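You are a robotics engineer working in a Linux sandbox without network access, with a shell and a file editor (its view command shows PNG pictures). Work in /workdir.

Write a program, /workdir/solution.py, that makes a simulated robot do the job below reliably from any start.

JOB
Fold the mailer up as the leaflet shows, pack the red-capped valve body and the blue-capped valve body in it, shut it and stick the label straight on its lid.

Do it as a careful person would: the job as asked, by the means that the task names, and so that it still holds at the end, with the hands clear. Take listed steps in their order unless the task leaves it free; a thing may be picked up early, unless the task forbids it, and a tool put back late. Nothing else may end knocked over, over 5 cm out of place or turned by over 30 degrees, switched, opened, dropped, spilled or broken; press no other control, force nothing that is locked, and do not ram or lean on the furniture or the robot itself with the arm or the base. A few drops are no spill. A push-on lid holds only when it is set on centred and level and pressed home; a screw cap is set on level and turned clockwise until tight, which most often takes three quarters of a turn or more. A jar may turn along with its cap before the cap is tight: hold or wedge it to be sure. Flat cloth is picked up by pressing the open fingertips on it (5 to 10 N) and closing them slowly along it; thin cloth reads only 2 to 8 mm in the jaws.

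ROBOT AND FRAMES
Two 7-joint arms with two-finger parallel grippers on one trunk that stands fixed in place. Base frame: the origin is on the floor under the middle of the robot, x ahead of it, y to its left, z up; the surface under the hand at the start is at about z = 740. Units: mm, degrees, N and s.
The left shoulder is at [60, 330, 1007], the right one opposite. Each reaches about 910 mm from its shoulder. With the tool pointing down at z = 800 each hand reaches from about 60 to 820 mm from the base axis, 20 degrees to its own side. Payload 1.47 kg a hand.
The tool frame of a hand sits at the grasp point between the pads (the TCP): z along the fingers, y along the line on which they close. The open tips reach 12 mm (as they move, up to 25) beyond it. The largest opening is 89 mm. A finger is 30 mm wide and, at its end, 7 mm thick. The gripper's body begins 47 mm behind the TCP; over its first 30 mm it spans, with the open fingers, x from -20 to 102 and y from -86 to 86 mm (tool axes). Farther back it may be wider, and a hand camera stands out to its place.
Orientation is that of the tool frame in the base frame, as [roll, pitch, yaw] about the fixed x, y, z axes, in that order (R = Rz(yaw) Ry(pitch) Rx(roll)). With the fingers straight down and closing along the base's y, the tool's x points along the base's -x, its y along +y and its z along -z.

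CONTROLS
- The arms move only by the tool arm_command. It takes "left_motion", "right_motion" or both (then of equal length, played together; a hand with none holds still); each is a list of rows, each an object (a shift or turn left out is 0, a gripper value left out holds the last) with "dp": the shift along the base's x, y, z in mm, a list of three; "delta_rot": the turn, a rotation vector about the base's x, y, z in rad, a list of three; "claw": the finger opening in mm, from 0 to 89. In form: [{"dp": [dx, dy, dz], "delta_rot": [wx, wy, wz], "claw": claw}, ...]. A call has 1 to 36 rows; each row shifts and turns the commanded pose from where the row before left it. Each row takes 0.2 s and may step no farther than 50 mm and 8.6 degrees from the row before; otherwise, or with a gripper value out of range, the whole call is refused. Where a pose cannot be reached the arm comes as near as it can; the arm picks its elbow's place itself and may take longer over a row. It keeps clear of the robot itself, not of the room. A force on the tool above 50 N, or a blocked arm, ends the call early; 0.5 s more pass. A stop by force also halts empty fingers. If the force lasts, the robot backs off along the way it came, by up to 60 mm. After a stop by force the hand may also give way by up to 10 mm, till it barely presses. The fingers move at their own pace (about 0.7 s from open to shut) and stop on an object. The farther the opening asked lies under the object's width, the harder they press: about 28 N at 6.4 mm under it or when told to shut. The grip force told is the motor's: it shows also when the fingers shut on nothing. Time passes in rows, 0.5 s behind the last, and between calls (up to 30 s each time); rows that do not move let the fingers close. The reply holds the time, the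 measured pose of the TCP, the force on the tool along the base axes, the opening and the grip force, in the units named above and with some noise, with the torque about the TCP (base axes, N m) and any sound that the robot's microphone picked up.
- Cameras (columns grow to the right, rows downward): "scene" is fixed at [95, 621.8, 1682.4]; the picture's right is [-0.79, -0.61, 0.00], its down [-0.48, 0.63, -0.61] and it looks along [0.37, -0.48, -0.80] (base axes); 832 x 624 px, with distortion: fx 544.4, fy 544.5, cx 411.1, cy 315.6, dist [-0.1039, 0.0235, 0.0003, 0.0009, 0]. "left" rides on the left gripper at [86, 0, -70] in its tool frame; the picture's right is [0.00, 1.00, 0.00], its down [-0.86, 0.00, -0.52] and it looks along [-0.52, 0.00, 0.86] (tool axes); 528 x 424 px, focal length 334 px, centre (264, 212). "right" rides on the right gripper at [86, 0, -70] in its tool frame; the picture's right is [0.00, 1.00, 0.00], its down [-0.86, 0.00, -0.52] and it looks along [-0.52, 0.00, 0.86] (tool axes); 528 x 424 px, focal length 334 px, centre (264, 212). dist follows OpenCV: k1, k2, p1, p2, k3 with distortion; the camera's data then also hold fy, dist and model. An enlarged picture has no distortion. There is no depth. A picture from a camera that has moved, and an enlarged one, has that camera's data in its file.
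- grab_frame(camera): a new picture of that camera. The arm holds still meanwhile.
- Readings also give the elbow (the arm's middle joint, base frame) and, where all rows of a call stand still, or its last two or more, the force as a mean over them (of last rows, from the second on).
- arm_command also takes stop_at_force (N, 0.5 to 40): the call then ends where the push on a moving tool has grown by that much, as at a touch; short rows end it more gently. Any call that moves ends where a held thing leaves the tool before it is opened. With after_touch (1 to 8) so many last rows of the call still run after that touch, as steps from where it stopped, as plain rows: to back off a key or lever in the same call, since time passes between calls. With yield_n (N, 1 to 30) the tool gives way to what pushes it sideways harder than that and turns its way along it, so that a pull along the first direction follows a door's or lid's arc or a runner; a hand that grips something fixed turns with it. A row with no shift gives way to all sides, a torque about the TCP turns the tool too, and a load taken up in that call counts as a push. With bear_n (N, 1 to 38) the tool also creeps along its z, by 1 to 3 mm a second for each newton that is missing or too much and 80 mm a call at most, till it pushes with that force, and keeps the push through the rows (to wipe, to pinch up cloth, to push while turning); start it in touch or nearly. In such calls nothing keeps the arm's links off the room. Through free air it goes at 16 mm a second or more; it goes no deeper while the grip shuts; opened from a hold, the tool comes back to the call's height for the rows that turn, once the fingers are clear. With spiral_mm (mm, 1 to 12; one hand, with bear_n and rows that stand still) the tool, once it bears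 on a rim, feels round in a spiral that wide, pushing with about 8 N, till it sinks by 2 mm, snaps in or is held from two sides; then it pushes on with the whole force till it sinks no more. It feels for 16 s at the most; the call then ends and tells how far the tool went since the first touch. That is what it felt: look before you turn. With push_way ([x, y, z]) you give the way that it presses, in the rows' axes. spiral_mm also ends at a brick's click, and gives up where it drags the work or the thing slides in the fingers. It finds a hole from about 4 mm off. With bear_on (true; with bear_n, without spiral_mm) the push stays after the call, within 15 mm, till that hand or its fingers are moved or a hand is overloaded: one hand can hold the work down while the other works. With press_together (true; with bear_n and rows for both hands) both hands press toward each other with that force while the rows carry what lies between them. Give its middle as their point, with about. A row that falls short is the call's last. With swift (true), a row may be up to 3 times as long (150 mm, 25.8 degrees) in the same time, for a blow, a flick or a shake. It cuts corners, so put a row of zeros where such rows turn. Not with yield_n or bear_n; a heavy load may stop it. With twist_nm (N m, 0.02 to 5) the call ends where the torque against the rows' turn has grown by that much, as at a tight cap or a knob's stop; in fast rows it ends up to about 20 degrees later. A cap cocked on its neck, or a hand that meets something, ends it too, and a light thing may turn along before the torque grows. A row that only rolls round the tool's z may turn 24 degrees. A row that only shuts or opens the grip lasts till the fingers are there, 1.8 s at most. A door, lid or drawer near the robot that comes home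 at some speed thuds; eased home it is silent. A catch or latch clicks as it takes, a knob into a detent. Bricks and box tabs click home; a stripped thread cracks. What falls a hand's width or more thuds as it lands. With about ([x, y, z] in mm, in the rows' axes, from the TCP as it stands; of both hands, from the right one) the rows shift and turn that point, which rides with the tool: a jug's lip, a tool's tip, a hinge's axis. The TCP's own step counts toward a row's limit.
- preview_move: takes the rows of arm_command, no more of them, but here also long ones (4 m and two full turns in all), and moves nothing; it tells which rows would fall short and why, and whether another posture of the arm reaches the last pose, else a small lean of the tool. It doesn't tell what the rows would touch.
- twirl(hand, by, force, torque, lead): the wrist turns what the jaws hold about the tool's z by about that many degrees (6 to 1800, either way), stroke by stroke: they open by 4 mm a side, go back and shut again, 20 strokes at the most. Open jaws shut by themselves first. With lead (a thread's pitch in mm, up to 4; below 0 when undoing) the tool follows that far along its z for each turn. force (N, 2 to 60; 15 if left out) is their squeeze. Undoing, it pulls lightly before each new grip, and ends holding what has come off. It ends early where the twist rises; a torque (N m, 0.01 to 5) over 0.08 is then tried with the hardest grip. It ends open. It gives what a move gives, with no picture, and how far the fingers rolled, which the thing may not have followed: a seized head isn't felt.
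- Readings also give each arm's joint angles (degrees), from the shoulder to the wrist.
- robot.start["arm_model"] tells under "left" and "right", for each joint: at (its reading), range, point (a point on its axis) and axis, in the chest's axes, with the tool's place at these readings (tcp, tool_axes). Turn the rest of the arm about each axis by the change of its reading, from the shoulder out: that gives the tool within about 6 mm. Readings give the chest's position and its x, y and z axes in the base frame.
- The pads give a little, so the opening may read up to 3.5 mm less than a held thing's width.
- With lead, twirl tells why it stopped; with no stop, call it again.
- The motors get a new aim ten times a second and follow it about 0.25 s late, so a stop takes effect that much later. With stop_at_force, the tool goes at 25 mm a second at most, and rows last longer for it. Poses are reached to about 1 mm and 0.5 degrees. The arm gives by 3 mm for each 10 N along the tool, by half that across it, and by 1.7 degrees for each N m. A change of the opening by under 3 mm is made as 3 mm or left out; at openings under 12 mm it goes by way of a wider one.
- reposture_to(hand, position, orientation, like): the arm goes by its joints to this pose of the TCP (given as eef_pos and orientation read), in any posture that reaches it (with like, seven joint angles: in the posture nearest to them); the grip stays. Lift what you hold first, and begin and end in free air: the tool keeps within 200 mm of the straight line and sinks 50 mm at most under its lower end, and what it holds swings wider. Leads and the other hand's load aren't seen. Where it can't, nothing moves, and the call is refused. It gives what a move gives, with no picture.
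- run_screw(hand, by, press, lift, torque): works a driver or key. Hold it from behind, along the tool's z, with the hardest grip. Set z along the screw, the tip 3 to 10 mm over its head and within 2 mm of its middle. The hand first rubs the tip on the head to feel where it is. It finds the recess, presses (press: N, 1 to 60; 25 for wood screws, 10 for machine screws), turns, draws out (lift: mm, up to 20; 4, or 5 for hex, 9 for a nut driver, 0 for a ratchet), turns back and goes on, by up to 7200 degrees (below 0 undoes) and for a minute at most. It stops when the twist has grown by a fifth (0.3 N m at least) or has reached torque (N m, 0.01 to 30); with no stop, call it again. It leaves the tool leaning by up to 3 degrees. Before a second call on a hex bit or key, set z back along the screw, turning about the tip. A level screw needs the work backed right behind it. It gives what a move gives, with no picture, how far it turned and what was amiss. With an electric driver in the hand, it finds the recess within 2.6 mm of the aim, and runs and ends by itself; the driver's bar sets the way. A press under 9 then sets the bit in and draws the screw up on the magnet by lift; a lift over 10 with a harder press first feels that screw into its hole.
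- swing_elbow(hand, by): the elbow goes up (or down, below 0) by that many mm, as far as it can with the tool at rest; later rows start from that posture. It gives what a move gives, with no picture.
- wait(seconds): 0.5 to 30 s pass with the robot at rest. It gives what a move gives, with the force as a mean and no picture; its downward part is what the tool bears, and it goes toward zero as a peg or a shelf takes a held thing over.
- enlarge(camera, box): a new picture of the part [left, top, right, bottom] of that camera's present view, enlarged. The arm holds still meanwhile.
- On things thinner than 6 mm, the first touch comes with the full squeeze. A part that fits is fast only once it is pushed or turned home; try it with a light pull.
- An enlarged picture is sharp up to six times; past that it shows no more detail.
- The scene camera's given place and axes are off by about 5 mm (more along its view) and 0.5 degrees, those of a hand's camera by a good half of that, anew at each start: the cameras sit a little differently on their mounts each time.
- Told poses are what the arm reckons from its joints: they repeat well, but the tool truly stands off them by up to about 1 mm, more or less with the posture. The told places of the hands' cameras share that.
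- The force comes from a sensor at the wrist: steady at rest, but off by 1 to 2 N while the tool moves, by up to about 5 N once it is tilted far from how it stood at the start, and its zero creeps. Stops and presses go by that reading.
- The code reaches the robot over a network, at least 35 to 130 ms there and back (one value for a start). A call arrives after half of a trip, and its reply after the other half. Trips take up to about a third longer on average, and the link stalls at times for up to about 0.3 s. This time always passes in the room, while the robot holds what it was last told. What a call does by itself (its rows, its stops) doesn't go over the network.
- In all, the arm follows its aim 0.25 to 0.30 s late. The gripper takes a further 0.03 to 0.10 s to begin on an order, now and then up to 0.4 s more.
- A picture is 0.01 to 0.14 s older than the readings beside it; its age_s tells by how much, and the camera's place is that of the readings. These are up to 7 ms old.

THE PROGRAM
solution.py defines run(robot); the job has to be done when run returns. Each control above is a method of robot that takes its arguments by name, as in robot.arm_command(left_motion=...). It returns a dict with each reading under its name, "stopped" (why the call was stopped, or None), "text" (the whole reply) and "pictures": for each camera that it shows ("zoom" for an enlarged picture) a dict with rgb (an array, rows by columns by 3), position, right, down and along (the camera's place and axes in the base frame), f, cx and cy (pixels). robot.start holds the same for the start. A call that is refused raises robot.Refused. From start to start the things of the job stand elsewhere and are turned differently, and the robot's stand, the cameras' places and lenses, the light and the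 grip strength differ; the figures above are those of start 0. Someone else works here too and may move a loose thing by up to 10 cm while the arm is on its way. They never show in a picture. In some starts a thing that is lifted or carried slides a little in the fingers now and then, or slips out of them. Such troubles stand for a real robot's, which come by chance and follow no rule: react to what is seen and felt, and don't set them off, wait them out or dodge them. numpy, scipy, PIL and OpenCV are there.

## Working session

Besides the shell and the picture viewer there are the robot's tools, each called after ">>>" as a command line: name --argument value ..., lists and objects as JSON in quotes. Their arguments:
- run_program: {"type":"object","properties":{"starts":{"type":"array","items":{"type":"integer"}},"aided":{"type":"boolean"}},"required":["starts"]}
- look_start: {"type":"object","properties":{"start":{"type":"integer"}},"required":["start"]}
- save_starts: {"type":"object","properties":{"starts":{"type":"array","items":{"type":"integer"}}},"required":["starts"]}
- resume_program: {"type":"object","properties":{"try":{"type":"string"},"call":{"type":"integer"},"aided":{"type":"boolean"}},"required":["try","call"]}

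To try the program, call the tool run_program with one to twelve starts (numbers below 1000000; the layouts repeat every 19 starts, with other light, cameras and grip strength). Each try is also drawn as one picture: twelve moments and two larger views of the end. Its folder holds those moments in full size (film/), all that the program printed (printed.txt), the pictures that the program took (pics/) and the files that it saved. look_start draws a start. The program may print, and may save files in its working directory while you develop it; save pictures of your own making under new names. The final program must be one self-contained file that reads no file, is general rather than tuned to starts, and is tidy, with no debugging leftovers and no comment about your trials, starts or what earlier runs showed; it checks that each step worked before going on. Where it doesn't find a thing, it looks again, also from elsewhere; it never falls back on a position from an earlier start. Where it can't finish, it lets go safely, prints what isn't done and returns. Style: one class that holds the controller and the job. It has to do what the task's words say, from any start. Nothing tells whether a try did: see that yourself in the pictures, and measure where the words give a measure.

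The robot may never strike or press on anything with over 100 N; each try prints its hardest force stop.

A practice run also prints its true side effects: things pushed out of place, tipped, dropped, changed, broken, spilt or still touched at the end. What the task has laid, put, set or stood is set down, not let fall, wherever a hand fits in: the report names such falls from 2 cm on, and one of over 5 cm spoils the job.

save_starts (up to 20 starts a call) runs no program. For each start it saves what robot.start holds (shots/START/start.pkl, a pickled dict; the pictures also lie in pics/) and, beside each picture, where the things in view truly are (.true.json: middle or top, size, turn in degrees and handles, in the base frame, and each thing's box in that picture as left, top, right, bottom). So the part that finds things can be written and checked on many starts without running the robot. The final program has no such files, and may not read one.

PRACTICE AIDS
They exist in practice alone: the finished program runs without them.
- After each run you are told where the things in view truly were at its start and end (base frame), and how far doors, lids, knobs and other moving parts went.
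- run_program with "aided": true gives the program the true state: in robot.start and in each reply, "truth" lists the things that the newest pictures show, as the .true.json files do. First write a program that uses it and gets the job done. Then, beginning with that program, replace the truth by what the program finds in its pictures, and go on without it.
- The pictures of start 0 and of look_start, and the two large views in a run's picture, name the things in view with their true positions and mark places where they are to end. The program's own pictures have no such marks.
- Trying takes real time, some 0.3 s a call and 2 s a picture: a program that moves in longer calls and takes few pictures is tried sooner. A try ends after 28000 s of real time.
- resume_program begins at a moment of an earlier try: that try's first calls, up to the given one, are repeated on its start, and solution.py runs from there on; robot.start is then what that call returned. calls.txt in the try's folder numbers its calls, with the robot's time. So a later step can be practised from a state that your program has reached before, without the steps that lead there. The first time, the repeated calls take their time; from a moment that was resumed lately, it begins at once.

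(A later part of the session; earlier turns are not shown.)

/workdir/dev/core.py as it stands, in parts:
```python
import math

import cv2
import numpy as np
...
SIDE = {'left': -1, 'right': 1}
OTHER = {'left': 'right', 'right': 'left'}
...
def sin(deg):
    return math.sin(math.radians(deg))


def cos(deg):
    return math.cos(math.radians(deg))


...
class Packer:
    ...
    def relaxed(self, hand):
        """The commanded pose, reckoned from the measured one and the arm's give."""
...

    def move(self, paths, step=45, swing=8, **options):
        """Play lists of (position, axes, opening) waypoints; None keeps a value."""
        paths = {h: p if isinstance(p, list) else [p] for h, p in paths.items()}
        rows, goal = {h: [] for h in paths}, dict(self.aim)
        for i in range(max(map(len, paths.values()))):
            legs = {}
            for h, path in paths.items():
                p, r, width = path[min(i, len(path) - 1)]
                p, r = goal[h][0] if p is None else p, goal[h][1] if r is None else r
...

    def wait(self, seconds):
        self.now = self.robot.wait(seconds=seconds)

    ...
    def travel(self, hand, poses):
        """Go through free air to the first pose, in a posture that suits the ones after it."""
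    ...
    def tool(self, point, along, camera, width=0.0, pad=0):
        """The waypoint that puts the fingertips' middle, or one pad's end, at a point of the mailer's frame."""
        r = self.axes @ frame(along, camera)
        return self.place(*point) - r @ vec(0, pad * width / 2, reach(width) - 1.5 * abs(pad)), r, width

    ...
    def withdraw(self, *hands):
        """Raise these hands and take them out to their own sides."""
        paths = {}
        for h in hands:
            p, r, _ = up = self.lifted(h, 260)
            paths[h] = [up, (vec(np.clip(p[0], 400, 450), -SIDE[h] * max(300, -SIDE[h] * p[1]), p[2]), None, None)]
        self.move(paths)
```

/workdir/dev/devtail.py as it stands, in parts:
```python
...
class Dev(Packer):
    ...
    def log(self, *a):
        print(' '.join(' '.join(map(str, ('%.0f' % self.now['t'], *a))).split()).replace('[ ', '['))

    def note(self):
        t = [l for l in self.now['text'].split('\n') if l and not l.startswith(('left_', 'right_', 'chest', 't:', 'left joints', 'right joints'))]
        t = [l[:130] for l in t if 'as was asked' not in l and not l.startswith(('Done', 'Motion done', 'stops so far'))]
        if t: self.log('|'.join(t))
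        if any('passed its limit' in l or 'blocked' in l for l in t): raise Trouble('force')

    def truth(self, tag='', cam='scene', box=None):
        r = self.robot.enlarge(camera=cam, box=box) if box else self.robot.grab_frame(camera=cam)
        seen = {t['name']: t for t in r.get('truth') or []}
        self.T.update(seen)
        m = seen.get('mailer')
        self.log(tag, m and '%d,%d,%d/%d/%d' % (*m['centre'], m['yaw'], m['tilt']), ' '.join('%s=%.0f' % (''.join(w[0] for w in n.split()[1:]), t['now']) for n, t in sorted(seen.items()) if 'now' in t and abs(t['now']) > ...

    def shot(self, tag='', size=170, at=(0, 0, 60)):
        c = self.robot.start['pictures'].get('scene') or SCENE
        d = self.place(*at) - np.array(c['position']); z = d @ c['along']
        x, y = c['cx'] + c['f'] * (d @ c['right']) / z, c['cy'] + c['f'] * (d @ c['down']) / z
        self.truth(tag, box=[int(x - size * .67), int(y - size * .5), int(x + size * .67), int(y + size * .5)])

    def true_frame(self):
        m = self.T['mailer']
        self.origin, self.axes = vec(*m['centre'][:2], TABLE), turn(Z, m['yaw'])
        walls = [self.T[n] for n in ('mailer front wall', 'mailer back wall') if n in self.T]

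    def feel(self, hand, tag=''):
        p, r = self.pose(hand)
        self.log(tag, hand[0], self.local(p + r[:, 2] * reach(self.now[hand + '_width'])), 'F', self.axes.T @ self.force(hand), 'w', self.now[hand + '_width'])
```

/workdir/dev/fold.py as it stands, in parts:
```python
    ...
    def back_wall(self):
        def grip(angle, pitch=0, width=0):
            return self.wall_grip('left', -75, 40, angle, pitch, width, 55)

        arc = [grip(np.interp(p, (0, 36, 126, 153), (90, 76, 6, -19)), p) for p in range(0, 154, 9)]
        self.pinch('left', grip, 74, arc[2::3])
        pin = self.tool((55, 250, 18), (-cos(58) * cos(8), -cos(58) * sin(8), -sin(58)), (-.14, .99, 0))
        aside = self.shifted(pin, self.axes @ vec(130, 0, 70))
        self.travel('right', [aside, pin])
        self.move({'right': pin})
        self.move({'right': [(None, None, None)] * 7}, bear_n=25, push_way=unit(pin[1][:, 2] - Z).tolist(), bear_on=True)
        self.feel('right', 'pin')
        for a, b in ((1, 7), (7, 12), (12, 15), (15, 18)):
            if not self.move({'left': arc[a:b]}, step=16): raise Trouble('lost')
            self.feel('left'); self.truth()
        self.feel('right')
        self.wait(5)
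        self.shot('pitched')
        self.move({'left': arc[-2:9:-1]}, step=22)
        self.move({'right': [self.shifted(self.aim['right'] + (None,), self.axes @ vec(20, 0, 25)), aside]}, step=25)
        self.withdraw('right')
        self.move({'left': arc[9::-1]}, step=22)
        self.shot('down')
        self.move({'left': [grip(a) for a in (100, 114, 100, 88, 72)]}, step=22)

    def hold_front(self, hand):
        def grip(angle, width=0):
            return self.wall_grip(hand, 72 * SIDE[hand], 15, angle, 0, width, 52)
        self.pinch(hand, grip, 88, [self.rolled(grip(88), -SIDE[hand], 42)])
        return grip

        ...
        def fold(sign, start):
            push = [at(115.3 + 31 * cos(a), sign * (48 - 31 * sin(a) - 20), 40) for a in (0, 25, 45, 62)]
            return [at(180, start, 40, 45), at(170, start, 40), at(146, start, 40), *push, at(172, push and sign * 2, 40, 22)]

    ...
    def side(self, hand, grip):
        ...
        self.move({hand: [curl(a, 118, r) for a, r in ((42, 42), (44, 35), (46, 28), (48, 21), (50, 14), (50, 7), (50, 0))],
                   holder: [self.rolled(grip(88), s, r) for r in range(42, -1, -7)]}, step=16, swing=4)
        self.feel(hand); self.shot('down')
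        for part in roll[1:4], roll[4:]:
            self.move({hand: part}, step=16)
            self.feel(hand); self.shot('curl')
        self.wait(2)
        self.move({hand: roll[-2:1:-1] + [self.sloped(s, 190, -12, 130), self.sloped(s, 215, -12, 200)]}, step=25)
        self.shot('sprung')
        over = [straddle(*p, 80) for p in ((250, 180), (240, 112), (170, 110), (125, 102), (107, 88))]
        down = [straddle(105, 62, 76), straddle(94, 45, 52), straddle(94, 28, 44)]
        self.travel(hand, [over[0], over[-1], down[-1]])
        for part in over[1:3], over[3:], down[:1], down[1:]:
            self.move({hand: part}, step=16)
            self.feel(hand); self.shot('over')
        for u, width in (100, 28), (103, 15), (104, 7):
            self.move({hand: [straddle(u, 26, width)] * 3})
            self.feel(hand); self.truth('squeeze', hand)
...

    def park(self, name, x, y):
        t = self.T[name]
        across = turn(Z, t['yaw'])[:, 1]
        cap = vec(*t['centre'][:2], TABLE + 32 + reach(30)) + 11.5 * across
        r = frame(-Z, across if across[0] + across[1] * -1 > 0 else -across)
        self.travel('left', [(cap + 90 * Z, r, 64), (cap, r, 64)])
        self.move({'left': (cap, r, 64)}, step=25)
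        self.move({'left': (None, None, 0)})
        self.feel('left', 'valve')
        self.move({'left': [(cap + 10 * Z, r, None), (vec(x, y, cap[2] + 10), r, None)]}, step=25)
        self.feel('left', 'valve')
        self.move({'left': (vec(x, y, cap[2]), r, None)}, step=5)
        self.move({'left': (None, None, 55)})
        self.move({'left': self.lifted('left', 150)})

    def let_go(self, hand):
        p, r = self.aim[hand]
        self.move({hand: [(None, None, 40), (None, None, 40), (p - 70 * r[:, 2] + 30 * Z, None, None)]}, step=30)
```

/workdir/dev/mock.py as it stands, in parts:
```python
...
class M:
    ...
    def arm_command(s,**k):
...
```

View /tmp/leaf.png

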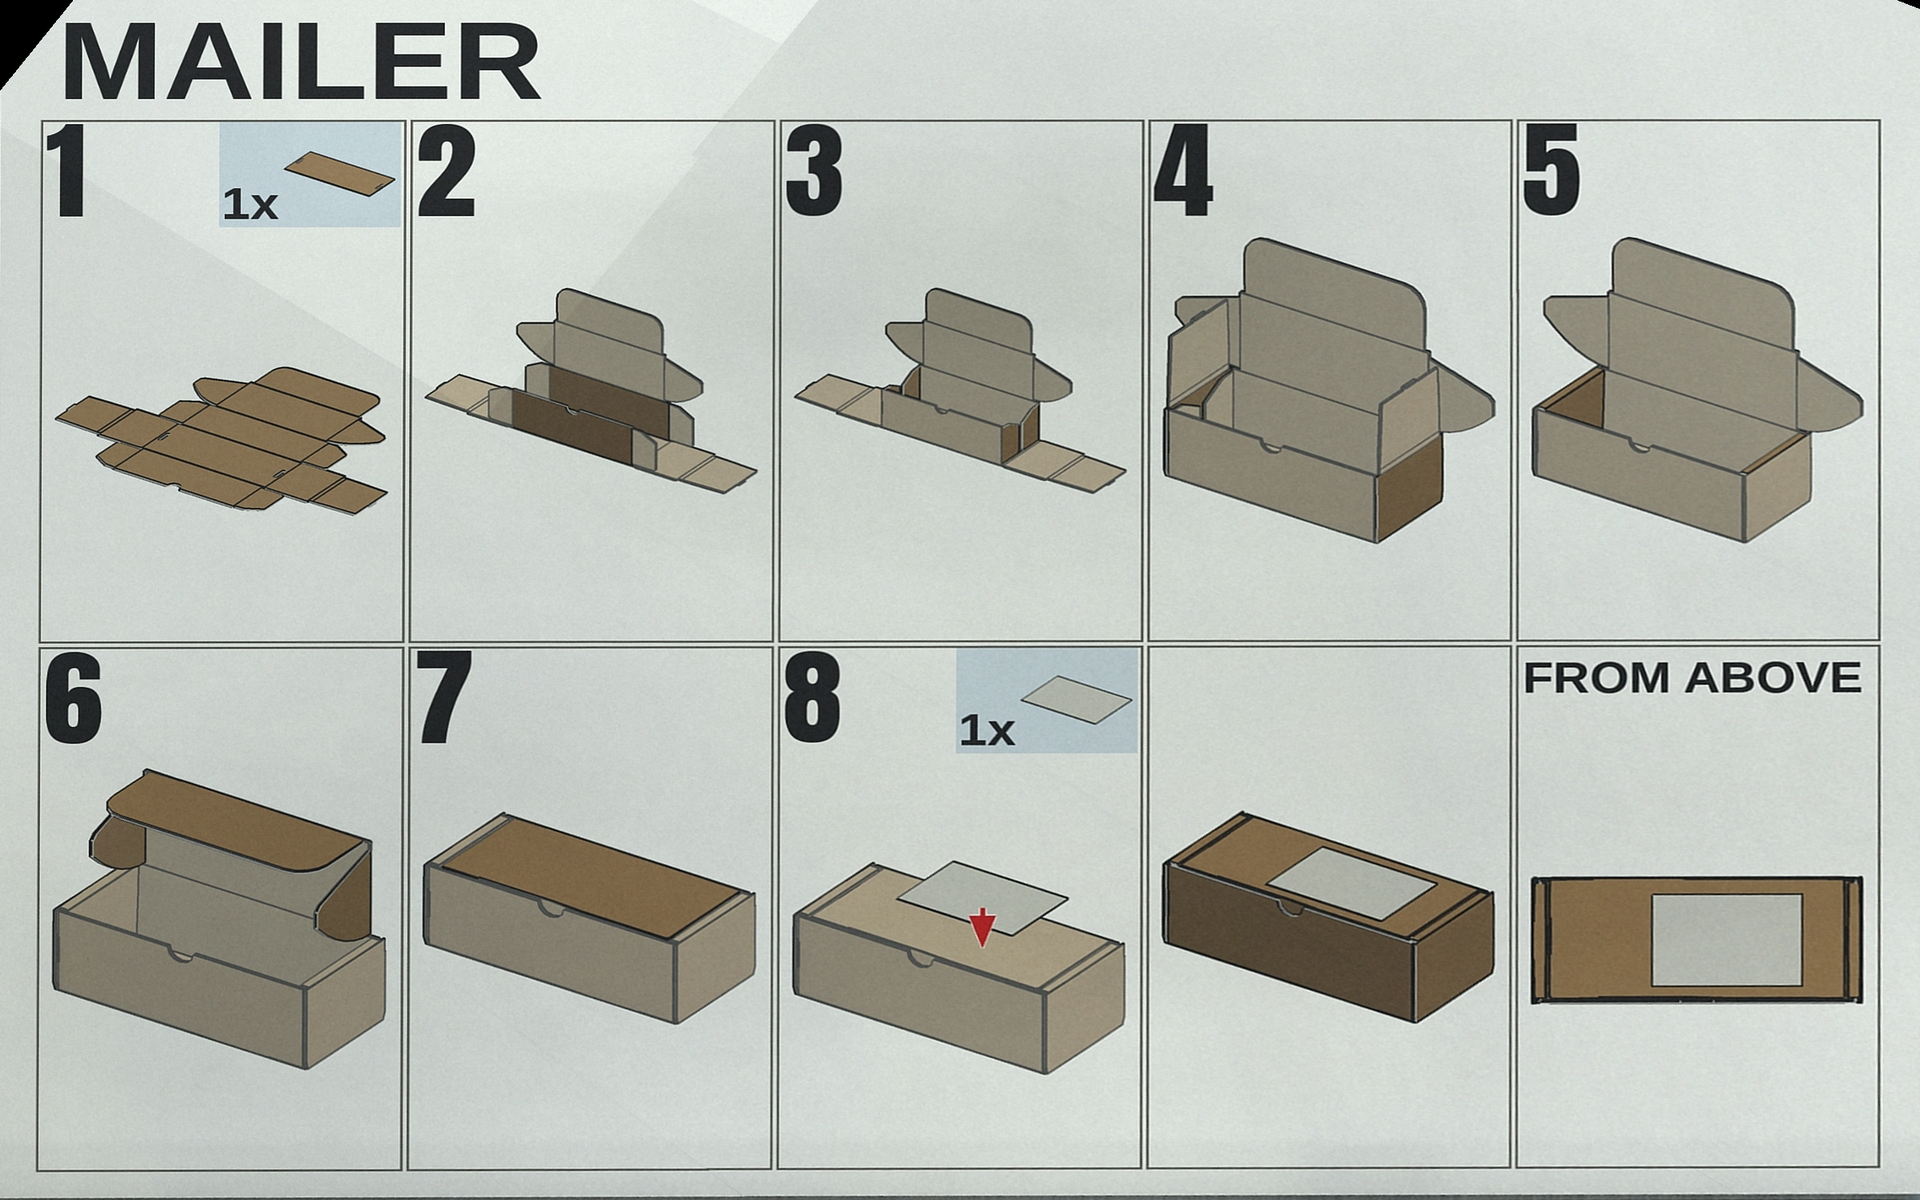

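>>> resume_program --try "035_start0" --call 86 --aided true

```text
start 0: the program ran to its end; ended at 246 s after 81 calls; force stops 1, the hardest at 56 N; side effects: fo box front is still touched; fo box left side is still touched; fo box left inner is still touched; picture: runs/041_start0/film.png
truly, at the start (base frame, mm): mailer middle [433.0, -18.0, 741.0], turned -91.0 degrees; red-capped valve body middle [501.0, 235.0, 767.0], turned 120.0 degrees; mailer inside top [437.0, -18.0, 743.0], turned -91.0 degrees; blue-capped valve body middle [385.0, 436.0, 767.0], turned 178.0 degrees; label middle [450.0, -371.0, 815.0], turned -93.0 degrees; mailer left inner wall middle [438.0, 209.0, 741.0], turned to -0.0 degrees (shut 90.0, open 0.0); mailer left wall top middle [437.0, 169.0, 741.0], turned to -0.0 degrees (shut 90.0, open 0.0); mailer right outer wall middle [429.0, -164.0, 741.0], turned to -0.0 degrees (shut 90.0, open 0.0); mailer left outer wall middle [436.0, 128.0, 741.0], turned to -0.0 degrees (shut 90.0, open 0.0); mailer right back ear middle [512.0, -145.0, 741.0], turned to 0.0 degrees (shut 90.0, open 0.0); mailer right wall top middle [428.0, -204.0, 741.0], turned to 0.0 degrees (shut 90.0, open 0.0); mailer left front ear middle [353.0, 110.0, 741.0], turned to -0.0 degrees (shut 90.0, open 0.0); mailer right front ear middle [347.0, -141.0, 741.0], turned to -0.0 degrees (shut 90.0, open 0.0); mailer right inner wall middle [427.0, -244.0, 741.0], turned to 0.0 degrees (shut 90.0, open 0.0); mailer left back ear middle [518.0, 106.0, 741.0], turned to 0.0 degrees (shut 90.0, open 0.0); mailer back wall middle [517.0, -20.0, 741.0], turned to -0.0 degrees (shut 90.0, open 0.0)
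truly, at the end (base frame, mm): mailer middle [435.0, -25.0, 742.0], turned -93.0 degrees; red-capped valve body middle [525.0, 300.0, 767.0], turned 151.0 degrees; mailer inside top [439.0, -25.0, 743.0], turned -93.0 degrees; blue-capped valve body middle [385.0, 436.0, 767.0], turned 178.0 degrees; mailer left inner wall middle [440.0, 60.0, 812.0], turned to 120.9 degrees (shut 90.0, open 0.0); mailer left wall top middle [442.0, 94.0, 820.0], turned to -6.5 degrees (shut 90.0, open 0.0); mailer left outer wall middle [442.0, 89.0, 779.0], turned to 82.4 degrees (shut 90.0, open 0.0); mailer right front ear middle [403.0, -129.0, 777.0], turned to 86.3 degrees (shut 90.0, open 0.0); mailer left front ear middle [411.0, 69.0, 777.0], turned to 129.1 degrees (shut 90.0, open 0.0); mailer left back ear middle [483.0, 79.0, 783.0], turned to 85.9 degrees (shut 90.0, open 0.0); mailer front wall middle [389.0, -22.0, 779.0], turned to 91.5 degrees (shut 90.0, open 0.0); mailer right back ear middle [470.0, -137.0, 783.0], turned to 76.4 degrees (shut 90.0, open 0.0); mailer right outer wall middle [426.0, -168.0, 754.0], turned to 18.3 degrees (shut 90.0, open 0.0); mailer left lid wing middle [545.0, 91.0, 847.0], turned to -24.6 degrees (shut 90.0, open 0.0); mailer back wall middle [496.0, -28.0, 777.0], turned to 67.4 degrees (shut 90.0, open 0.0); mailer lid middle [528.0, -30.0, 853.0], turned to -1.5 degrees (shut 90.0, open 0.0)
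truly, parts that move: mailer left inner wall turns from 90 (shut) to 0 (open) degrees: -0 at the start, -2.8 to 120.9 on the way, 120.9 at the end; mailer left wall top turns from 90 (shut) to 0 (open) degrees: -0 at the start, -6.5 to 100.5 on the way, -6.5 at the end; mailer right outer wall turns from 90 (shut) to 0 (open) degrees: -0 at the start, -0.4 to 41.9 on the way, 18.3 at the end; mailer left outer wall turns from 90 (shut) to 0 (open) degrees: -0 at the start, -11.7 to 90.3 on the way, 82.4 at the end; mailer right back ear turns from 90 (shut) to 0 (open) degrees: 0 at the start, -2.3 to 133.1 on the way, 76.4 at the end; mailer right wall top turns from 90 (shut) to 0 (open) degrees: 0 at the start, 0 to 0.4 on the way, 0.4 at the end; mailer left front ear turns from 90 (shut) to 0 (open) degrees: -0 at the start, -3.9 to 145.7 on the way, 129.1 at the end; mailer right front ear turns from 90 (shut) to 0 (open) degrees: -0 at the start, -1.1 to 149.3 on the way, 86.3 at the end
 rfe=149
178 ears done 434,-20,742/-92/0 bw=70 fw=87 lbe=-1 lfe=-1 rbe=77 rfe=87
184 434,-20,741/-92/0 lfe=-1 llw=-25 rbe=77 rfe=87
184 travel right 19 [24.6 -19.4 4. 147.6 19.2 44. -72.7]
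191 pinch r [72.1 -48.1 53.5] F [-0.1 -0.4 0. ] w 2.9
191 travel left 24 [23.4 -13.8 -21.2 148.1 50.4 56.6 -122.6]
198 l [-130.9 -0.4 16.6] F [-2.6 -1.3 -0.3] w 40.0
198 ears 436,-23,742/-93/0 bw=69 fw=87 lbe=-1 lfe=54 llw=-25 rbe=77 rfe=87
201 l [-144.6 15.3 17. ] F [-2.1 0.6 -0.2] w 40.5
201 ears 432,-21,742/-91/0 fw=88 lbe=17 lfe=24 llw=-25 rbe=77 rfe=87
202 l [-131. 1. 17.1] F [-2. 0.3 0. ] w 40.0
202 ears 433,-22,742/-92/0 fw=88 lbe=57 lfe=20 llw=-25 rbe=77 rfe=87
206 l [-134.6 1. 18.6] F [-1.9 -1. -1. ] w 44.4
206 ears 434,-22,742/-92/0 fw=88 lbe=53 lfe=52 llw=-25 rbe=77 rfe=87
207 l [-107.3 2. 20. ] F [-4.5 -0.4 -1. ] w 41.1
207 ears 434,-23,742/-92/0 bw=78 fw=88 lbe=103 lfe=106 llw=-25 rbe=77 rfe=87
208 l [-80. 1.1 22. ] F [-1.9 -1.1 -0.4] w 33.2
208 ears 435,-22,742/-92/1 bw=72 fw=87 lbe=135 lfe=146 llw=-25 rbe=77 rfe=87
215 ears done 434,-21,742/-92/1 bw=67 fw=87 lbe=77 lfe=84 llw=-25 rbe=77 rfe=87
215 travel left 25 [3.8 -8.7 -21.8 133.1 40. 76.6 -126.6]
222 l [-172.3 -12.2 184.5] F [-0.2 -1.1 -0.7] w 0.0
222 r [117. -48.7 65.1] F [-1. -0.3 2.4] w 3.3
222 under 432,-49,814/-92/42 bw=67 fw=88 rbe=76 rfe=86 row=42
226 l [-194.5 -12. 80.5] F [-1.2 -0.9 -0.8] w 0.0
226 down 433,-22,742/-92/0 bw=68 fw=88 lbe=77 lfe=84 liw=4 low=46 lwt=5 rbe=76 rfe=86 row=18
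228 l [-109.1 -11.8 100. ] F [-2. -0.8 0.2] w 0.0
228 curl 434,-22,742/-92/0 fw=88 lbe=90 lfe=90 liw=6 llw=-25 low=90 lwt=8 rbe=76 rfe=86 row=18
230 l [-66.2 -11. 64.2] F [4.4 -1.5 12. ] w 0.0
230 curl 435,-21,742/-92/0 bw=67 fw=88 lbe=90 lfe=95 liw=35 llw=-25 low=90 lwt=100 rbe=76 rfe=86 row=18
235 sprung 434,-22,742/-92/0 bw=67 fw=88 liw=18 lwt=56 l=-2 rbe=76 rfe=86 row=18
235 travel left 2 [32.9 -14.4 -21.4 137.1 3.3 55. -171.7]
242 l [-169.8 -2.3 110. ] F [-0.1 -0.4 0.2] w 80.1
242 over 434,-22,742/-92/0 fw=88 lbe=77 lfe=84 liw=18 llw=-25 low=49 lwt=56 rbe=76 rfe=86 row=18
244 l [-106.2 -2.4 87.8] F [-0.5 -0.1 0.2] w 80.1
244 over 434,-22,742/-92/0 fw=88 lbe=80 lfe=87 liw=21 llw=-25 low=69 lwt=75 rbe=76 rfe=86 row=18
245 l [-101.7 -1.5 68.3] F [2.5 -3.4 10.5] w 78.3
245 over 434,-22,742/-92/0 fw=88 lbe=78 lfe=88 liw=53 llw=-25 low=67 lwt=61 rbe=76 rfe=86 row=18
246 stopped in row 2 (left hand): the force on the tool passed its limit at 56 N (the readings are from after the stop); the commanded
TROUBLE force
```

```bash
cd /workdir && dev/p 140 | grep -v travel; ls runs/041_start0/pics | tail -14; cat dev/mont.py
```

```text
128 432,-22,741/-92/0 llw=-25 rbe=-1 rfe=-1 tf=-1
128 432,-22,741/-92/0 llw=-25 rbe=-1 rfe=-1 tf=-1
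137 valve l [-255. 53.8 33. ] F [0.1 0.1 0. ] w 0.0
139 valve l [-454.8 62.1 43.1] F [0.5 -0.2 0. ] w 0.0
144 432,-22,741/-92/0 l=-1 rbe=-1 rfe=-1 tf=-1
152 pinch l [-71.6 -48.3 53.6] F [0.3 -0.3 -0.1] w 2.9
160 r [130.3 -0.5 16.6] F [2. -1.2 0.1] w 40.0
160 ears 435,-19,742/-91/0 bw=73 fw=87 lbe=-1 lfe=-1 rbe=-1 rfe=53
164 r [144. 14.8 16.3] F [1.2 1. -0.5] w 40.5
164 ears 430,-21,743/-93/2 bw=82 fw=90 lbe=-1 lfe=-1 rbe=23 rfe=23
165 r [130. 0.5 16.6] F [1.4 0.9 -0.3] w 40.0
165 ears 431,-21,742/-92/0 bw=82 fw=89 lbe=-1 lfe=-1 rbe=62 rfe=19
168 stopped in row 9 (right hand): the held thing left the tool; the commanded pose is now the measured one
168 r [134.3 0.6 18.3] F [1.3 -1.4 0.3] w 42.5
168 ears 434,-20,742/-91/0 bw=81 fw=88 lbe=-1 lfe=-1 rbe=57 rfe=51
169 r [107.5 2. 20.1] F [4.2 -0.4 -0.6] w 42.5
169 ears 434,-18,742/-91/0 bw=76 fw=88 lbe=-1 lfe=-1 rbe=100 rfe=107
171 r [80.4 0.8 22.5] F [1.6 -0.2 0.2] w 35.6
171 ears 434,-19,742/-91/0 bw=72 fw=87 lbe=-1 lfe=-1 rbe=133 rfe=149
178 ears done 434,-20,742/-92/0 bw=70 fw=87 lbe=-1 lfe=-1 rbe=77 rfe=87
184 434,-20,741/-92/0 lfe=-1 llw=-25 rbe=77 rfe=87
191 pinch r [72.1 -48.1 53.5] F [-0.1 -0.4 0. ] w 2.9
198 l [-130.9 -0.4 16.6] F [-2.6 -1.3 -0.3] w 40.0
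198 ears 436,-23,742/-93/0 bw=69 fw=87 lbe=-1 lfe=54 llw=-25 rbe=77 rfe=87
201 l [-144.6 15.3 17. ] F [-2.1 0.6 -0.2] w 40.5
201 ears 432,-21,742/-91/0 fw=88 lbe=17 lfe=24 llw=-25 rbe=77 rfe=87
202 l [-131. 1. 17.1] F [-2. 0.3 0. ] w 40.0
202 ea
179_zoom.json
179_zoom.png
181_zoom.json
181_zoom.png
183_zoom.json
183_zoom.png
186_zoom.json
186_zoom.png
191_zoom.json
191_zoom.png
193_zoom.json
193_zoom.png
195_zoom.json
195_zoom.png
import sys
from PIL import Image
def mont(fs,out,cols=3,w=None,gain=1):
    ims=[Image.open(f).convert('RGB') for f in fs]
    w=w or ims[0].width; h=int(w*ims[0].height/ims[0].width)
    rows=(len(ims)+cols-1)//cols
    W=Image.new('RGB',(w*cols,h*rows))
    for j,im in enumerate(ims): W.paste(im.resize((w,h),Image.LANCZOS).point(lambda v:min(255,int(255*(v/255)**(1/gain)))),((j%cols)*w,(j//cols)*h))
    W.save(out)
if __name__=='__main__':
    mont(sys.argv[4:],'/tmp/m.png',int(sys.argv[1]),int(sys.argv[2]),float(sys.argv[3]))
```

```bash
cd /workdir/runs/041_start0 && python3 ../../dev/mont.py 3 560 1.2 $(ls pics/*zoom.png | tail -8) $(ls film/*.png | tail -1)
```

```text
(no output)
```

View /tmp/m.png

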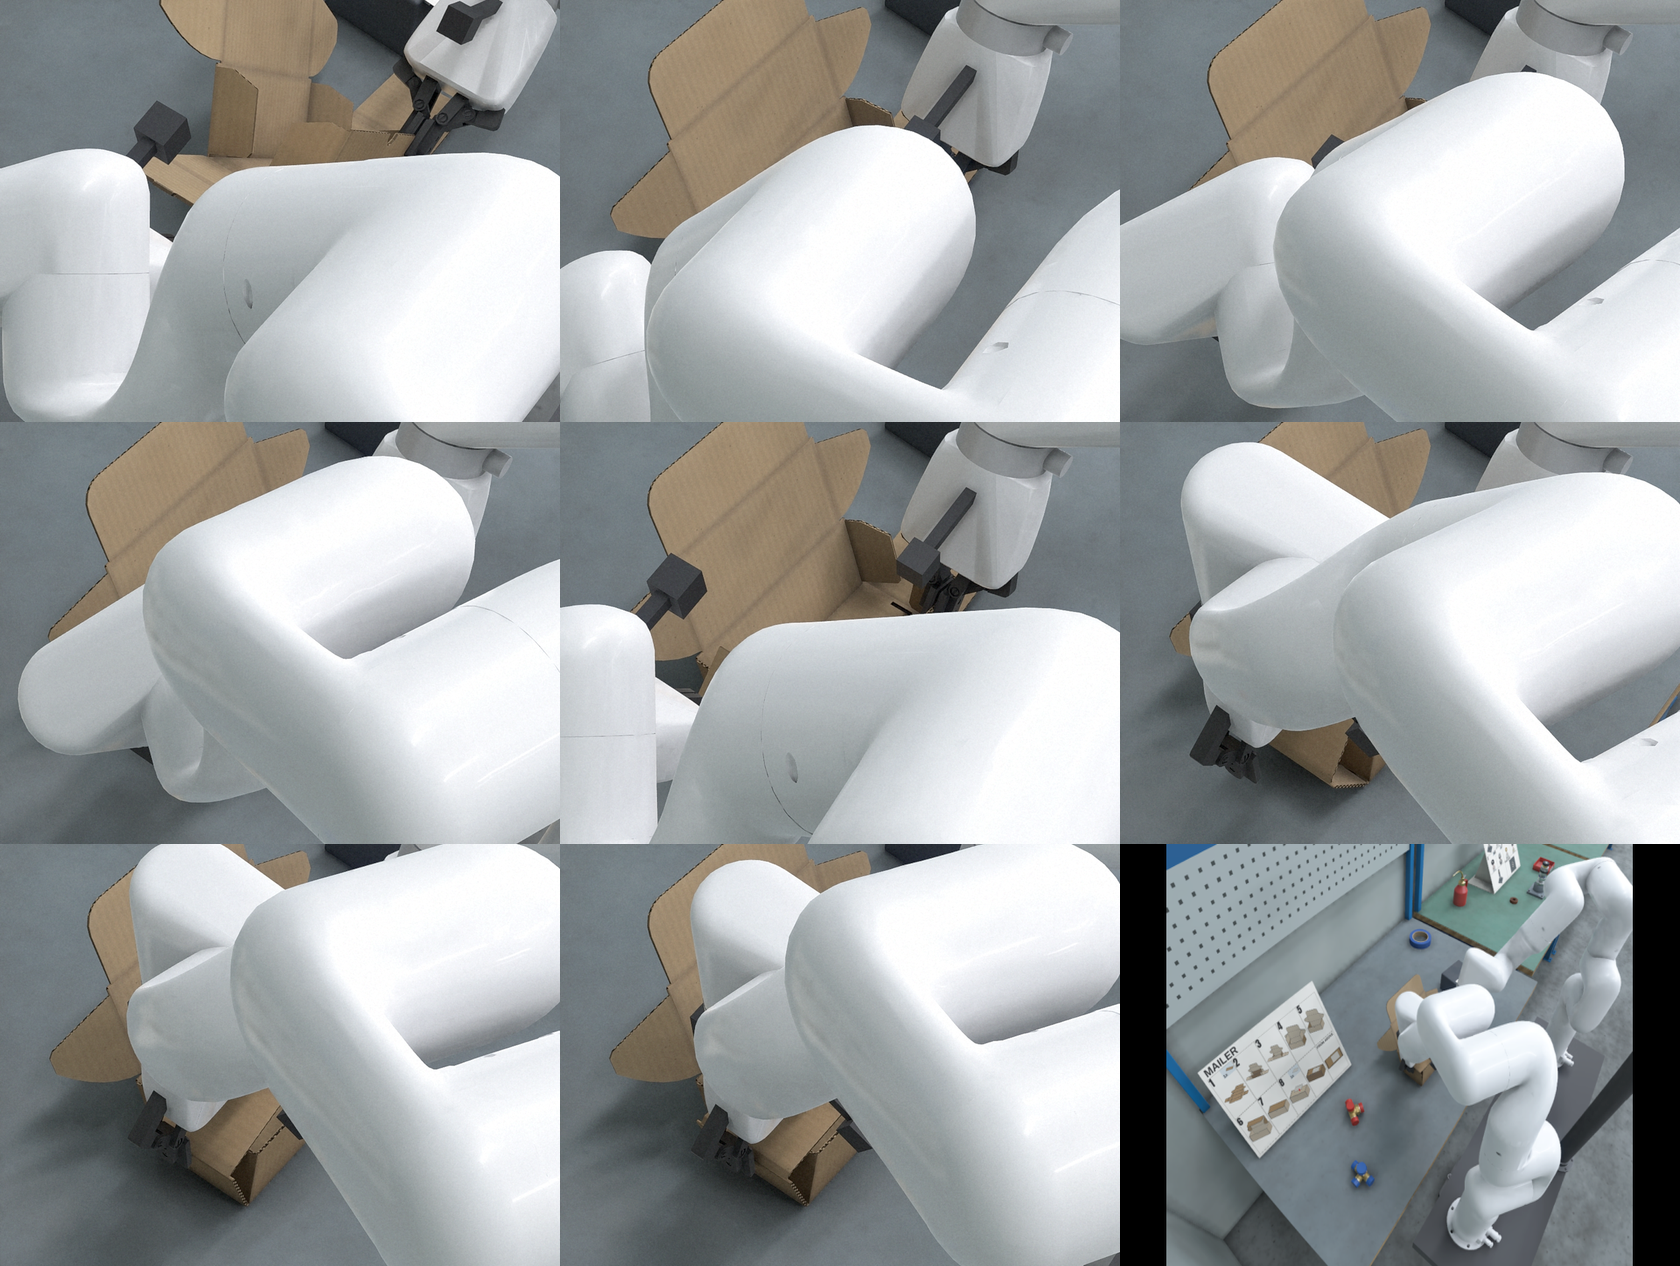

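```bash
cd /workdir && cat dev/geo.py; cat /tmp/t.py | head -40; cat dev/u.py
```

```text
"""offline clearance check: hand points against the blank's panels (mailer frame)"""
import sys; sys.path.insert(0,'/workdir/dev')
from core import *
np.set_printoptions(precision=0,suppress=True,linewidth=170)
def hexa(c,step=4):
    c=np.array(c,float).reshape(2,2,2,3)
    n=[max(2,int(np.linalg.norm(np.diff(c,axis=a),axis=-1).max()/step)+1) for a in range(3)]
    g=np.stack(np.meshgrid(*[np.linspace(0,1,k) for k in n],indexing='ij'),-1).reshape(-1,3)
    g=g[((g==0)|(g==1)).any(1)]
    return sum(c[i,j,k]*((g[:,0] if i else 1-g[:,0])*(g[:,1] if j else 1-g[:,1])*(g[:,2] if k else 1-g[:,2]))[:,None] for i in(0,1) for j in(0,1) for k in(0,1))
def box(x,y,z): return hexa([[a,b,c] for a in x for b in y for c in z])
def bar(x,p,q,t):
    p,q=np.array(p,float),np.array(q,float); d=unit(q-p); n=np.array([-d[1],d[0]])*t
    return hexa([[a,*(e+s*n)] for a in x for e in(p,q) for s in(-1,1)])
def hand(w):
    h=w/2; t=reach(w); P={}
    ky,kz=np.interp(w,(0,45,89),(50,71,85)),np.interp(w,(0,45,89),(-39,-52,-68))
    for s,n in((1,'+'),(-1,'-')):
        m=vec(1,s,1)
        P['pad'+n]=box((-15,15),(h,h+6.5),(t-40,t))*m
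        P['fing'+n]=np.vstack([box((-8,8),(h+6,h+12.5),(t-44,t-9)),box((-14,14),(h+5,h+17),(t-53,t-41))])*m
        P['knuck'+n]=np.vstack([bar((-7,7),(h+17,t-54),(ky-3,kz-4),5),bar((-7,7),(ky-4,kz-2),(40,-85),4),bar((-14,14),(h+11,t-47),(20,-72),6)])*m
    P['body']=hexa([[x,y,z] for z,xs in((-48,(-20,30)),(-153,(-37,37))) for x in xs for y in(-51,51)])
    P['blk']=box((-55,-33),(-22,22),(-120,-83))
    P['cam']=np.vstack([hexa([[x,y,z] for y in(-13,13) for x,z in((76,-81),(98,-68),(89,-100),(110,-88))]),hexa([[x,y,z] for y in(-5,5) for x,z in((37,-129),(37,-120),(86,-97),(82,-90))])])
    a=np.radians(np.arange(0,360,8)); P['wrist']=np.array([[38*np.cos(k),38*np.sin(k),z] for k in a for z in range(-290,-150,5)])
    return P
def panels(A):
    """A: dict of angles; returns name -> (R,t,polygon in flat coordinates)"""
    out={}
    def add(n,par,poly,pt,ax):
        R,t=out[par][:2]; r=turn(ax,A.get(n,A.get(n[1:],0) if n[0] in 'LR' else 0)); pt=vec(*pt,1.4)
        out[n]=(R@r,t+R@(pt-r@pt),np.array(poly,float))
    rect=lambda a,b,c,d:[(a,c),(b,c),(b,d),(a,d)]
    r=turn(X,-A.get('pitch',0))@turn(Y,-A.get('roll',0)); pt=vec(*A.get('pivot',(0,46.6)),1.4)
    out['floor']=(r,pt-r@pt,np.array(rect(-108,108,-46.6,46.6)))
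    add('fw','floor',rect(-104.7,104.7,-120.7,-46.6),(0,-46.6),-X); add('bw','floor',rect(-104.7,104.7,46.6,121.4),(0,46.6),X)
    add('lid','bw',rect(-96.5,96.5,121.4,209.5),(0,121.4),X)
    add('tuck','lid',[(-91.5,209.5),(91.5,209.5),(91.5,254),(85,270),(68,277),(-68,277),(-85,270),(-91.5,254)],(0,209.5),X)
    for s,n in((1,'R'),(-1,'L')):
        f=lambda p,k=1:[(s*a,k*b) for a,b in p]
        ear=[(104.7,49.7),(146.2,49.7),(146.2,103.7),(121,118.7),(104.7,118.7)]
        add(n+'fe','fw',f(ear,-1),(s*104.7,0),-s*Y); add(n+'be','bw',f(ear),(s*104.7,0),-s*Y)
        add(n+'wing','lid',f([(96.5,122.7),(162,160),(162,175),(145,190),(122,199),(96.5,201.7)]),(s*96.5,0),-s*Y)
        add(n+'ow','floor',f(rect(108.2,183.5,-47.5,47.5)),(s*108.2,0),-s*Y); add(n+'top',n+'ow',f(rect(183.5,190,-45,45)),(s*183.5,0),-s*Y)
        add(n+'iw',n+'top',f([(190,-43.5),(262,-40.5),(265,-10),(265,10),(262,40.5),(190,43.5)]),(s*190,0),-s*Y)
    return out
def dist(P,panel):
    R,t,poly=panel; q=(P-t)@R; e=np.roll(poly,-1,0)-poly; n=np.c_[e[:,1],-e[:,0]]/np.linalg.norm(e,axis=1)[:,None]
    if ((poly.mean(0)-poly[0])@n[0])>0: n=-n
    d=((q[:,None,:2]-poly)*n).sum(-1).max(1)
    return np.hypot(np.maximum(d,0),np.maximum(abs(q[:,2]-1.4)-1.4,0))
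class G(Packer):
    def __init__(s): s.origin,s.axes=vec(0,0,0),np.eye(3)
g=G()
def pts(w): return {k:v@w[1].T+w[0] for k,v in hand(w[2] or 0).items()}
def clear(w,A,tag='',lim=7,other=None):
    H=pts(w); o=[]
    for n,p in panels(A).items():
        ds={k:dist(v,p).min() for k,v in H.items()}
        b=[f'{k}:{d:.0f}' for k,d in sorted(ds.items(),key=lambda x:x[1]) if d<lim]
        if b: o.append(n+'('+' '.join(b[:3])+')')
    z={k:v[:,2].min() for k,v in H.items()}; k=min(z,key=z.get)
    if z[k]<lim: o.append(f'table({k}:{z[k]:.0f})')
    if other is not None:
        from scipy.spatial import cKDTree
        T=cKDTree(np.vstack(list(pts(other).values()))); d={k:T.query(v[::3])[0].min() for k,v in H.items()}; k=min(d,key=d.get)
        o.append(f'hands({k}:{d[k]:.0f})')
    print(tag,' '.join(o))
import runpy,numpy as np,mock,geo
from geo import clear
G=runpy.run_path('/workdir/solution.py'); globals().update({k:v for k,v in G.items() if k[0]!='_'})
b=Dev(mock.M(0)); b.origin,b.axes=vec(0,0,0),np.eye(3)
hold=b.tool((-32,-2,7),(0,-sin(17),-cos(17)),Y,89)
for a,r,l,w in((0,74,9,26),(10,74,15,26),(32,74,28,26),(13,62,46,40),(28,62,46,40),(50,62,46,20),(90,62,46,14),(100,62,46,14),(108,62,46,14)):
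    clear(b.pad(-1,a,r,l,w),dict(fw=a),a,2,hold); clear(hold,dict(fw=a),'   h',9)
import json,glob,numpy as np,cv2,os
from PIL import Image
def load(p):
    c=json.load(open(p.replace('.png','.json')))
    c={k:(np.array(v) if isinstance(v,list) else v) for k,v in c.items()}
    c['rgb']=np.array(Image.open(p).convert('RGB'))
    return c
def proj(c,P):
    P=np.asarray(P,float)-c['position']
    z=P@c['along']; x=P@c['right']/z; y=P@c['down']/z
    if 'dist' in c:
        k1,k2,p1,p2,k3=c['dist']; r=x*x+y*y; g=1+k1*r+k2*r*r+k3*r**3
        x,y=x*g+2*p1*x*y+p2*(r+2*x*x), y*g+p1*(r+2*y*y)+2*p2*x*y
    return np.stack([c['f']*x+c['cx'],c.get('fy',c['f'])*y+c['cy']],-1),z
def ray(c,u,v):
    d=c['along']+c['right']*(u-c['cx'])/c['f']+c['down']*(v-c['cy'])/c['f']
    return d/np.linalg.norm(d)
def hit(c,u,v,z):
    d=ray(c,u,v); return c['position']+d*(z-c['position'][2])/d[2]
def ortho(cs,o,ex,ey,xr,yr,s):
    X,Y=np.meshgrid(np.arange(xr[0],xr[1],1/s),np.arange(yr[0],yr[1],1/s))
    P=np.asarray(o)+X[...,None]*np.asarray(ex)+Y[...,None]*np.asarray(ey)
    out=np.zeros(X.shape+(3,),np.uint8)
    for c in cs:
        uv,z=proj(c,P); h,w=c['rgb'].shape[:2]
        ok=(uv[...,0]>1)&(uv[...,0]<w-2)&(uv[...,1]>1)&(uv[...,1]<h-2)&(z>0)
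        im=cv2.remap(c['rgb'],uv[...,0].astype('f4'),uv[...,1].astype('f4'),cv2.INTER_CUBIC)
        out[ok]=im[ok]
    return out
```

```bash
cd /workdir && tail -14 runs/041_start0/calls.txt; head -3 runs/041_start0/calls.txt; python3 - <<'E'
import re
s=open('dev/core.py').read()
a=s.index('    def move('); b=s.index('    def wait(')
new='''    def move(self, paths, step=45, swing=8, carry=False, **options):
        """Play lists of (position, axes, opening) waypoints; None keeps a value. Tells whether it went unstopped."""
        paths = {h: p if isinstance(p, list) else [p] for h, p in paths.items()}
        knots = {h: [(*self.aim[h], None)] for h in paths}
        for i in range(max(map(len, paths.values()))):
            legs = {}
            for h, path in paths.items():
                (p0, r0, _), (p, r, width) = knots[h][-1], path[min(i, len(path) - 1)]
                legs[h] = (p0, r0, np.zeros(3) if p is None else p - p0,
                           np.zeros(3) if r is None else Rotation.from_matrix(r @ r0.T).as_rotvec(), width)
            n = max(1, *(math.ceil(max(np.linalg.norm(d) / step, np.degrees(np.linalg.norm(w)) / swing) - 1e-6)
                         for _, _, d, w, _ in legs.values()))
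            for h, (p0, r0, d, w, width) in legs.items():
                knots[h] += [(p0 + d * k, Rotation.from_rotvec(w * k).as_matrix() @ r0, width)
                             for k in np.arange(1, n + 1) / n]
        rows = {h: [self.row(a, b) for a, b in zip(k, k[1:])] for h, k in knots.items()}
        first, count = 0, max(map(len, rows.values()))
        while first < count:
            self.now = self.robot.arm_command(**{h + '_motion': rows[h][first:first + 36] for h in rows}, **options)
            self.heard += self.now['text']
            self.note()
            if not self.now['stopped']:
                first += 36
                continue
            for h in paths:
                self.aim[h] = self.relaxed(h)
            freed = re.search(r'row (\\d+).*left the tool', self.now['text'])
            if carry or not freed:
                return False
            rest = {h: k[min(first + int(freed[1]), count):] for h, k in knots.items()}
            return self.move(rest, step + 1, swing + .1, **options)
        for h in paths:
            got, goal = self.relaxed(h), knots[h][-1][:2]
            there = (np.linalg.norm(got[0] - goal[0]) < 5 and
                     Rotation.from_matrix(got[1] @ goal[1].T).magnitude() < 0.06)
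            self.aim[h] = goal if there and 'bear_n' not in options else got
            if 'bear_n' not in options and np.linalg.norm(got[0] - goal[0]) > 12:
                self.log('SHORT', h, got[0] - goal[0], self.now[h + '_joint angles'])
        return True

    @staticmethod
    def row(a, b):
        row = {'dp': (b[0] - a[0]).tolist(), 'delta_rot': Rotation.from_matrix(b[1] @ a[1].T).as_rotvec().tolist()}
        return row if b[2] is None else dict(row, claw=float(b[2]))

'''
s=s[:a]+new+s[b:]
s=s.replace('import math\n','import math\nimport re\n')
open('dev/core.py','w').write(s)
s=open('dev/fold.py').read()
a=s.index('        over = [straddle('); b=s.index('    def park(')
s=s[:a]+'''        self.tuck_side(hand)

    def tuck_side(self, hand):
        s = SIDE[hand]

        def straddle(u, z, lean, width):
            return self.tool((u * s, -2, z), (-s * sin(lean), 0, -cos(lean)), -Y, width, -s)

        over = [straddle(*p, 80) for p in ((270, 175, 4), (265, 110, 4), (210, 103, 8), (162, 82, 18), (143, 62, 24))]
        down = [straddle(*p) for p in ((127, 61, 23, 72), (112, 60, 22, 64), (111, 50, 13, 60), (111, 42, 5, 55))]
        shut = [straddle(*p) for p in ((111, 33, 3, 42), (110.5, 32, 2, 28), (110, 32, 0, 16), (109.6, 32, 0, 6))]
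        self.travel(hand, [over[0], over[2], over[-1], shut[-1]])
        for part in over[1:], down[:2], down[2:]:
            self.move({hand: part}, step=12, swing=4)
            self.feel(hand); self.truth('over', hand); self.log(self.now[hand + '_joint angles'])
        for w in shut:
            self.move({hand: [w] * 2}, step=8)
            self.feel(hand); self.truth('squeeze', hand)
        self.move({hand: [straddle(121, 32, 0, 32)] * 2 + [straddle(121, 130, 0, 32)]}, step=25)
        self.truth('rolled', hand)

'''+s[b:]
s=s.replace("if not self.move({'left': arc[a:b]}, step=16)","if not self.move({'left': arc[a:b]}, step=16, carry=True)")
s=s.replace("        self.shot('sprung')\n","        self.truth('sprung', OTHER[hand])\n")
open('dev/fold.py','w').write(s)
E
cat > dev/e3.py <<'E'


def run(robot):
  try:
    b = Dev(robot); b.truth(); b.true_frame()
    b.tuck_side('left'); b.withdraw('left'); b.let_go('right'); b.withdraw('right'); b.truth(); b.truth('', 'right'); b.true_frame()
    grip = b.hold_front('left'); b.side('right', grip); b.withdraw('right'); b.let_go('left'); b.withdraw('left'); b.shot()
  except (Trouble, robot.Refused) as e: print('TROUBLE', e)
E
dev/mk core.py fold.py devtail.py const.py e3.py
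```

```text
154 229.9 s arm_command
155 229.9 s enlarge
156 232.5 s wait
157 235.3 s arm_command
158 235.4 s enlarge
159 236.9 s arm_command
160 239.4 s reposture_to
161 242.0 s arm_command
162 242.1 s enlarge
163 243.7 s arm_command
164 243.7 s enlarge
165 244.7 s arm_command
166 244.8 s enlarge
167 246.0 s arm_command
1 1.6 s arm_command
2 1.6 s grab_frame
3 6.4 s reposture_to
```

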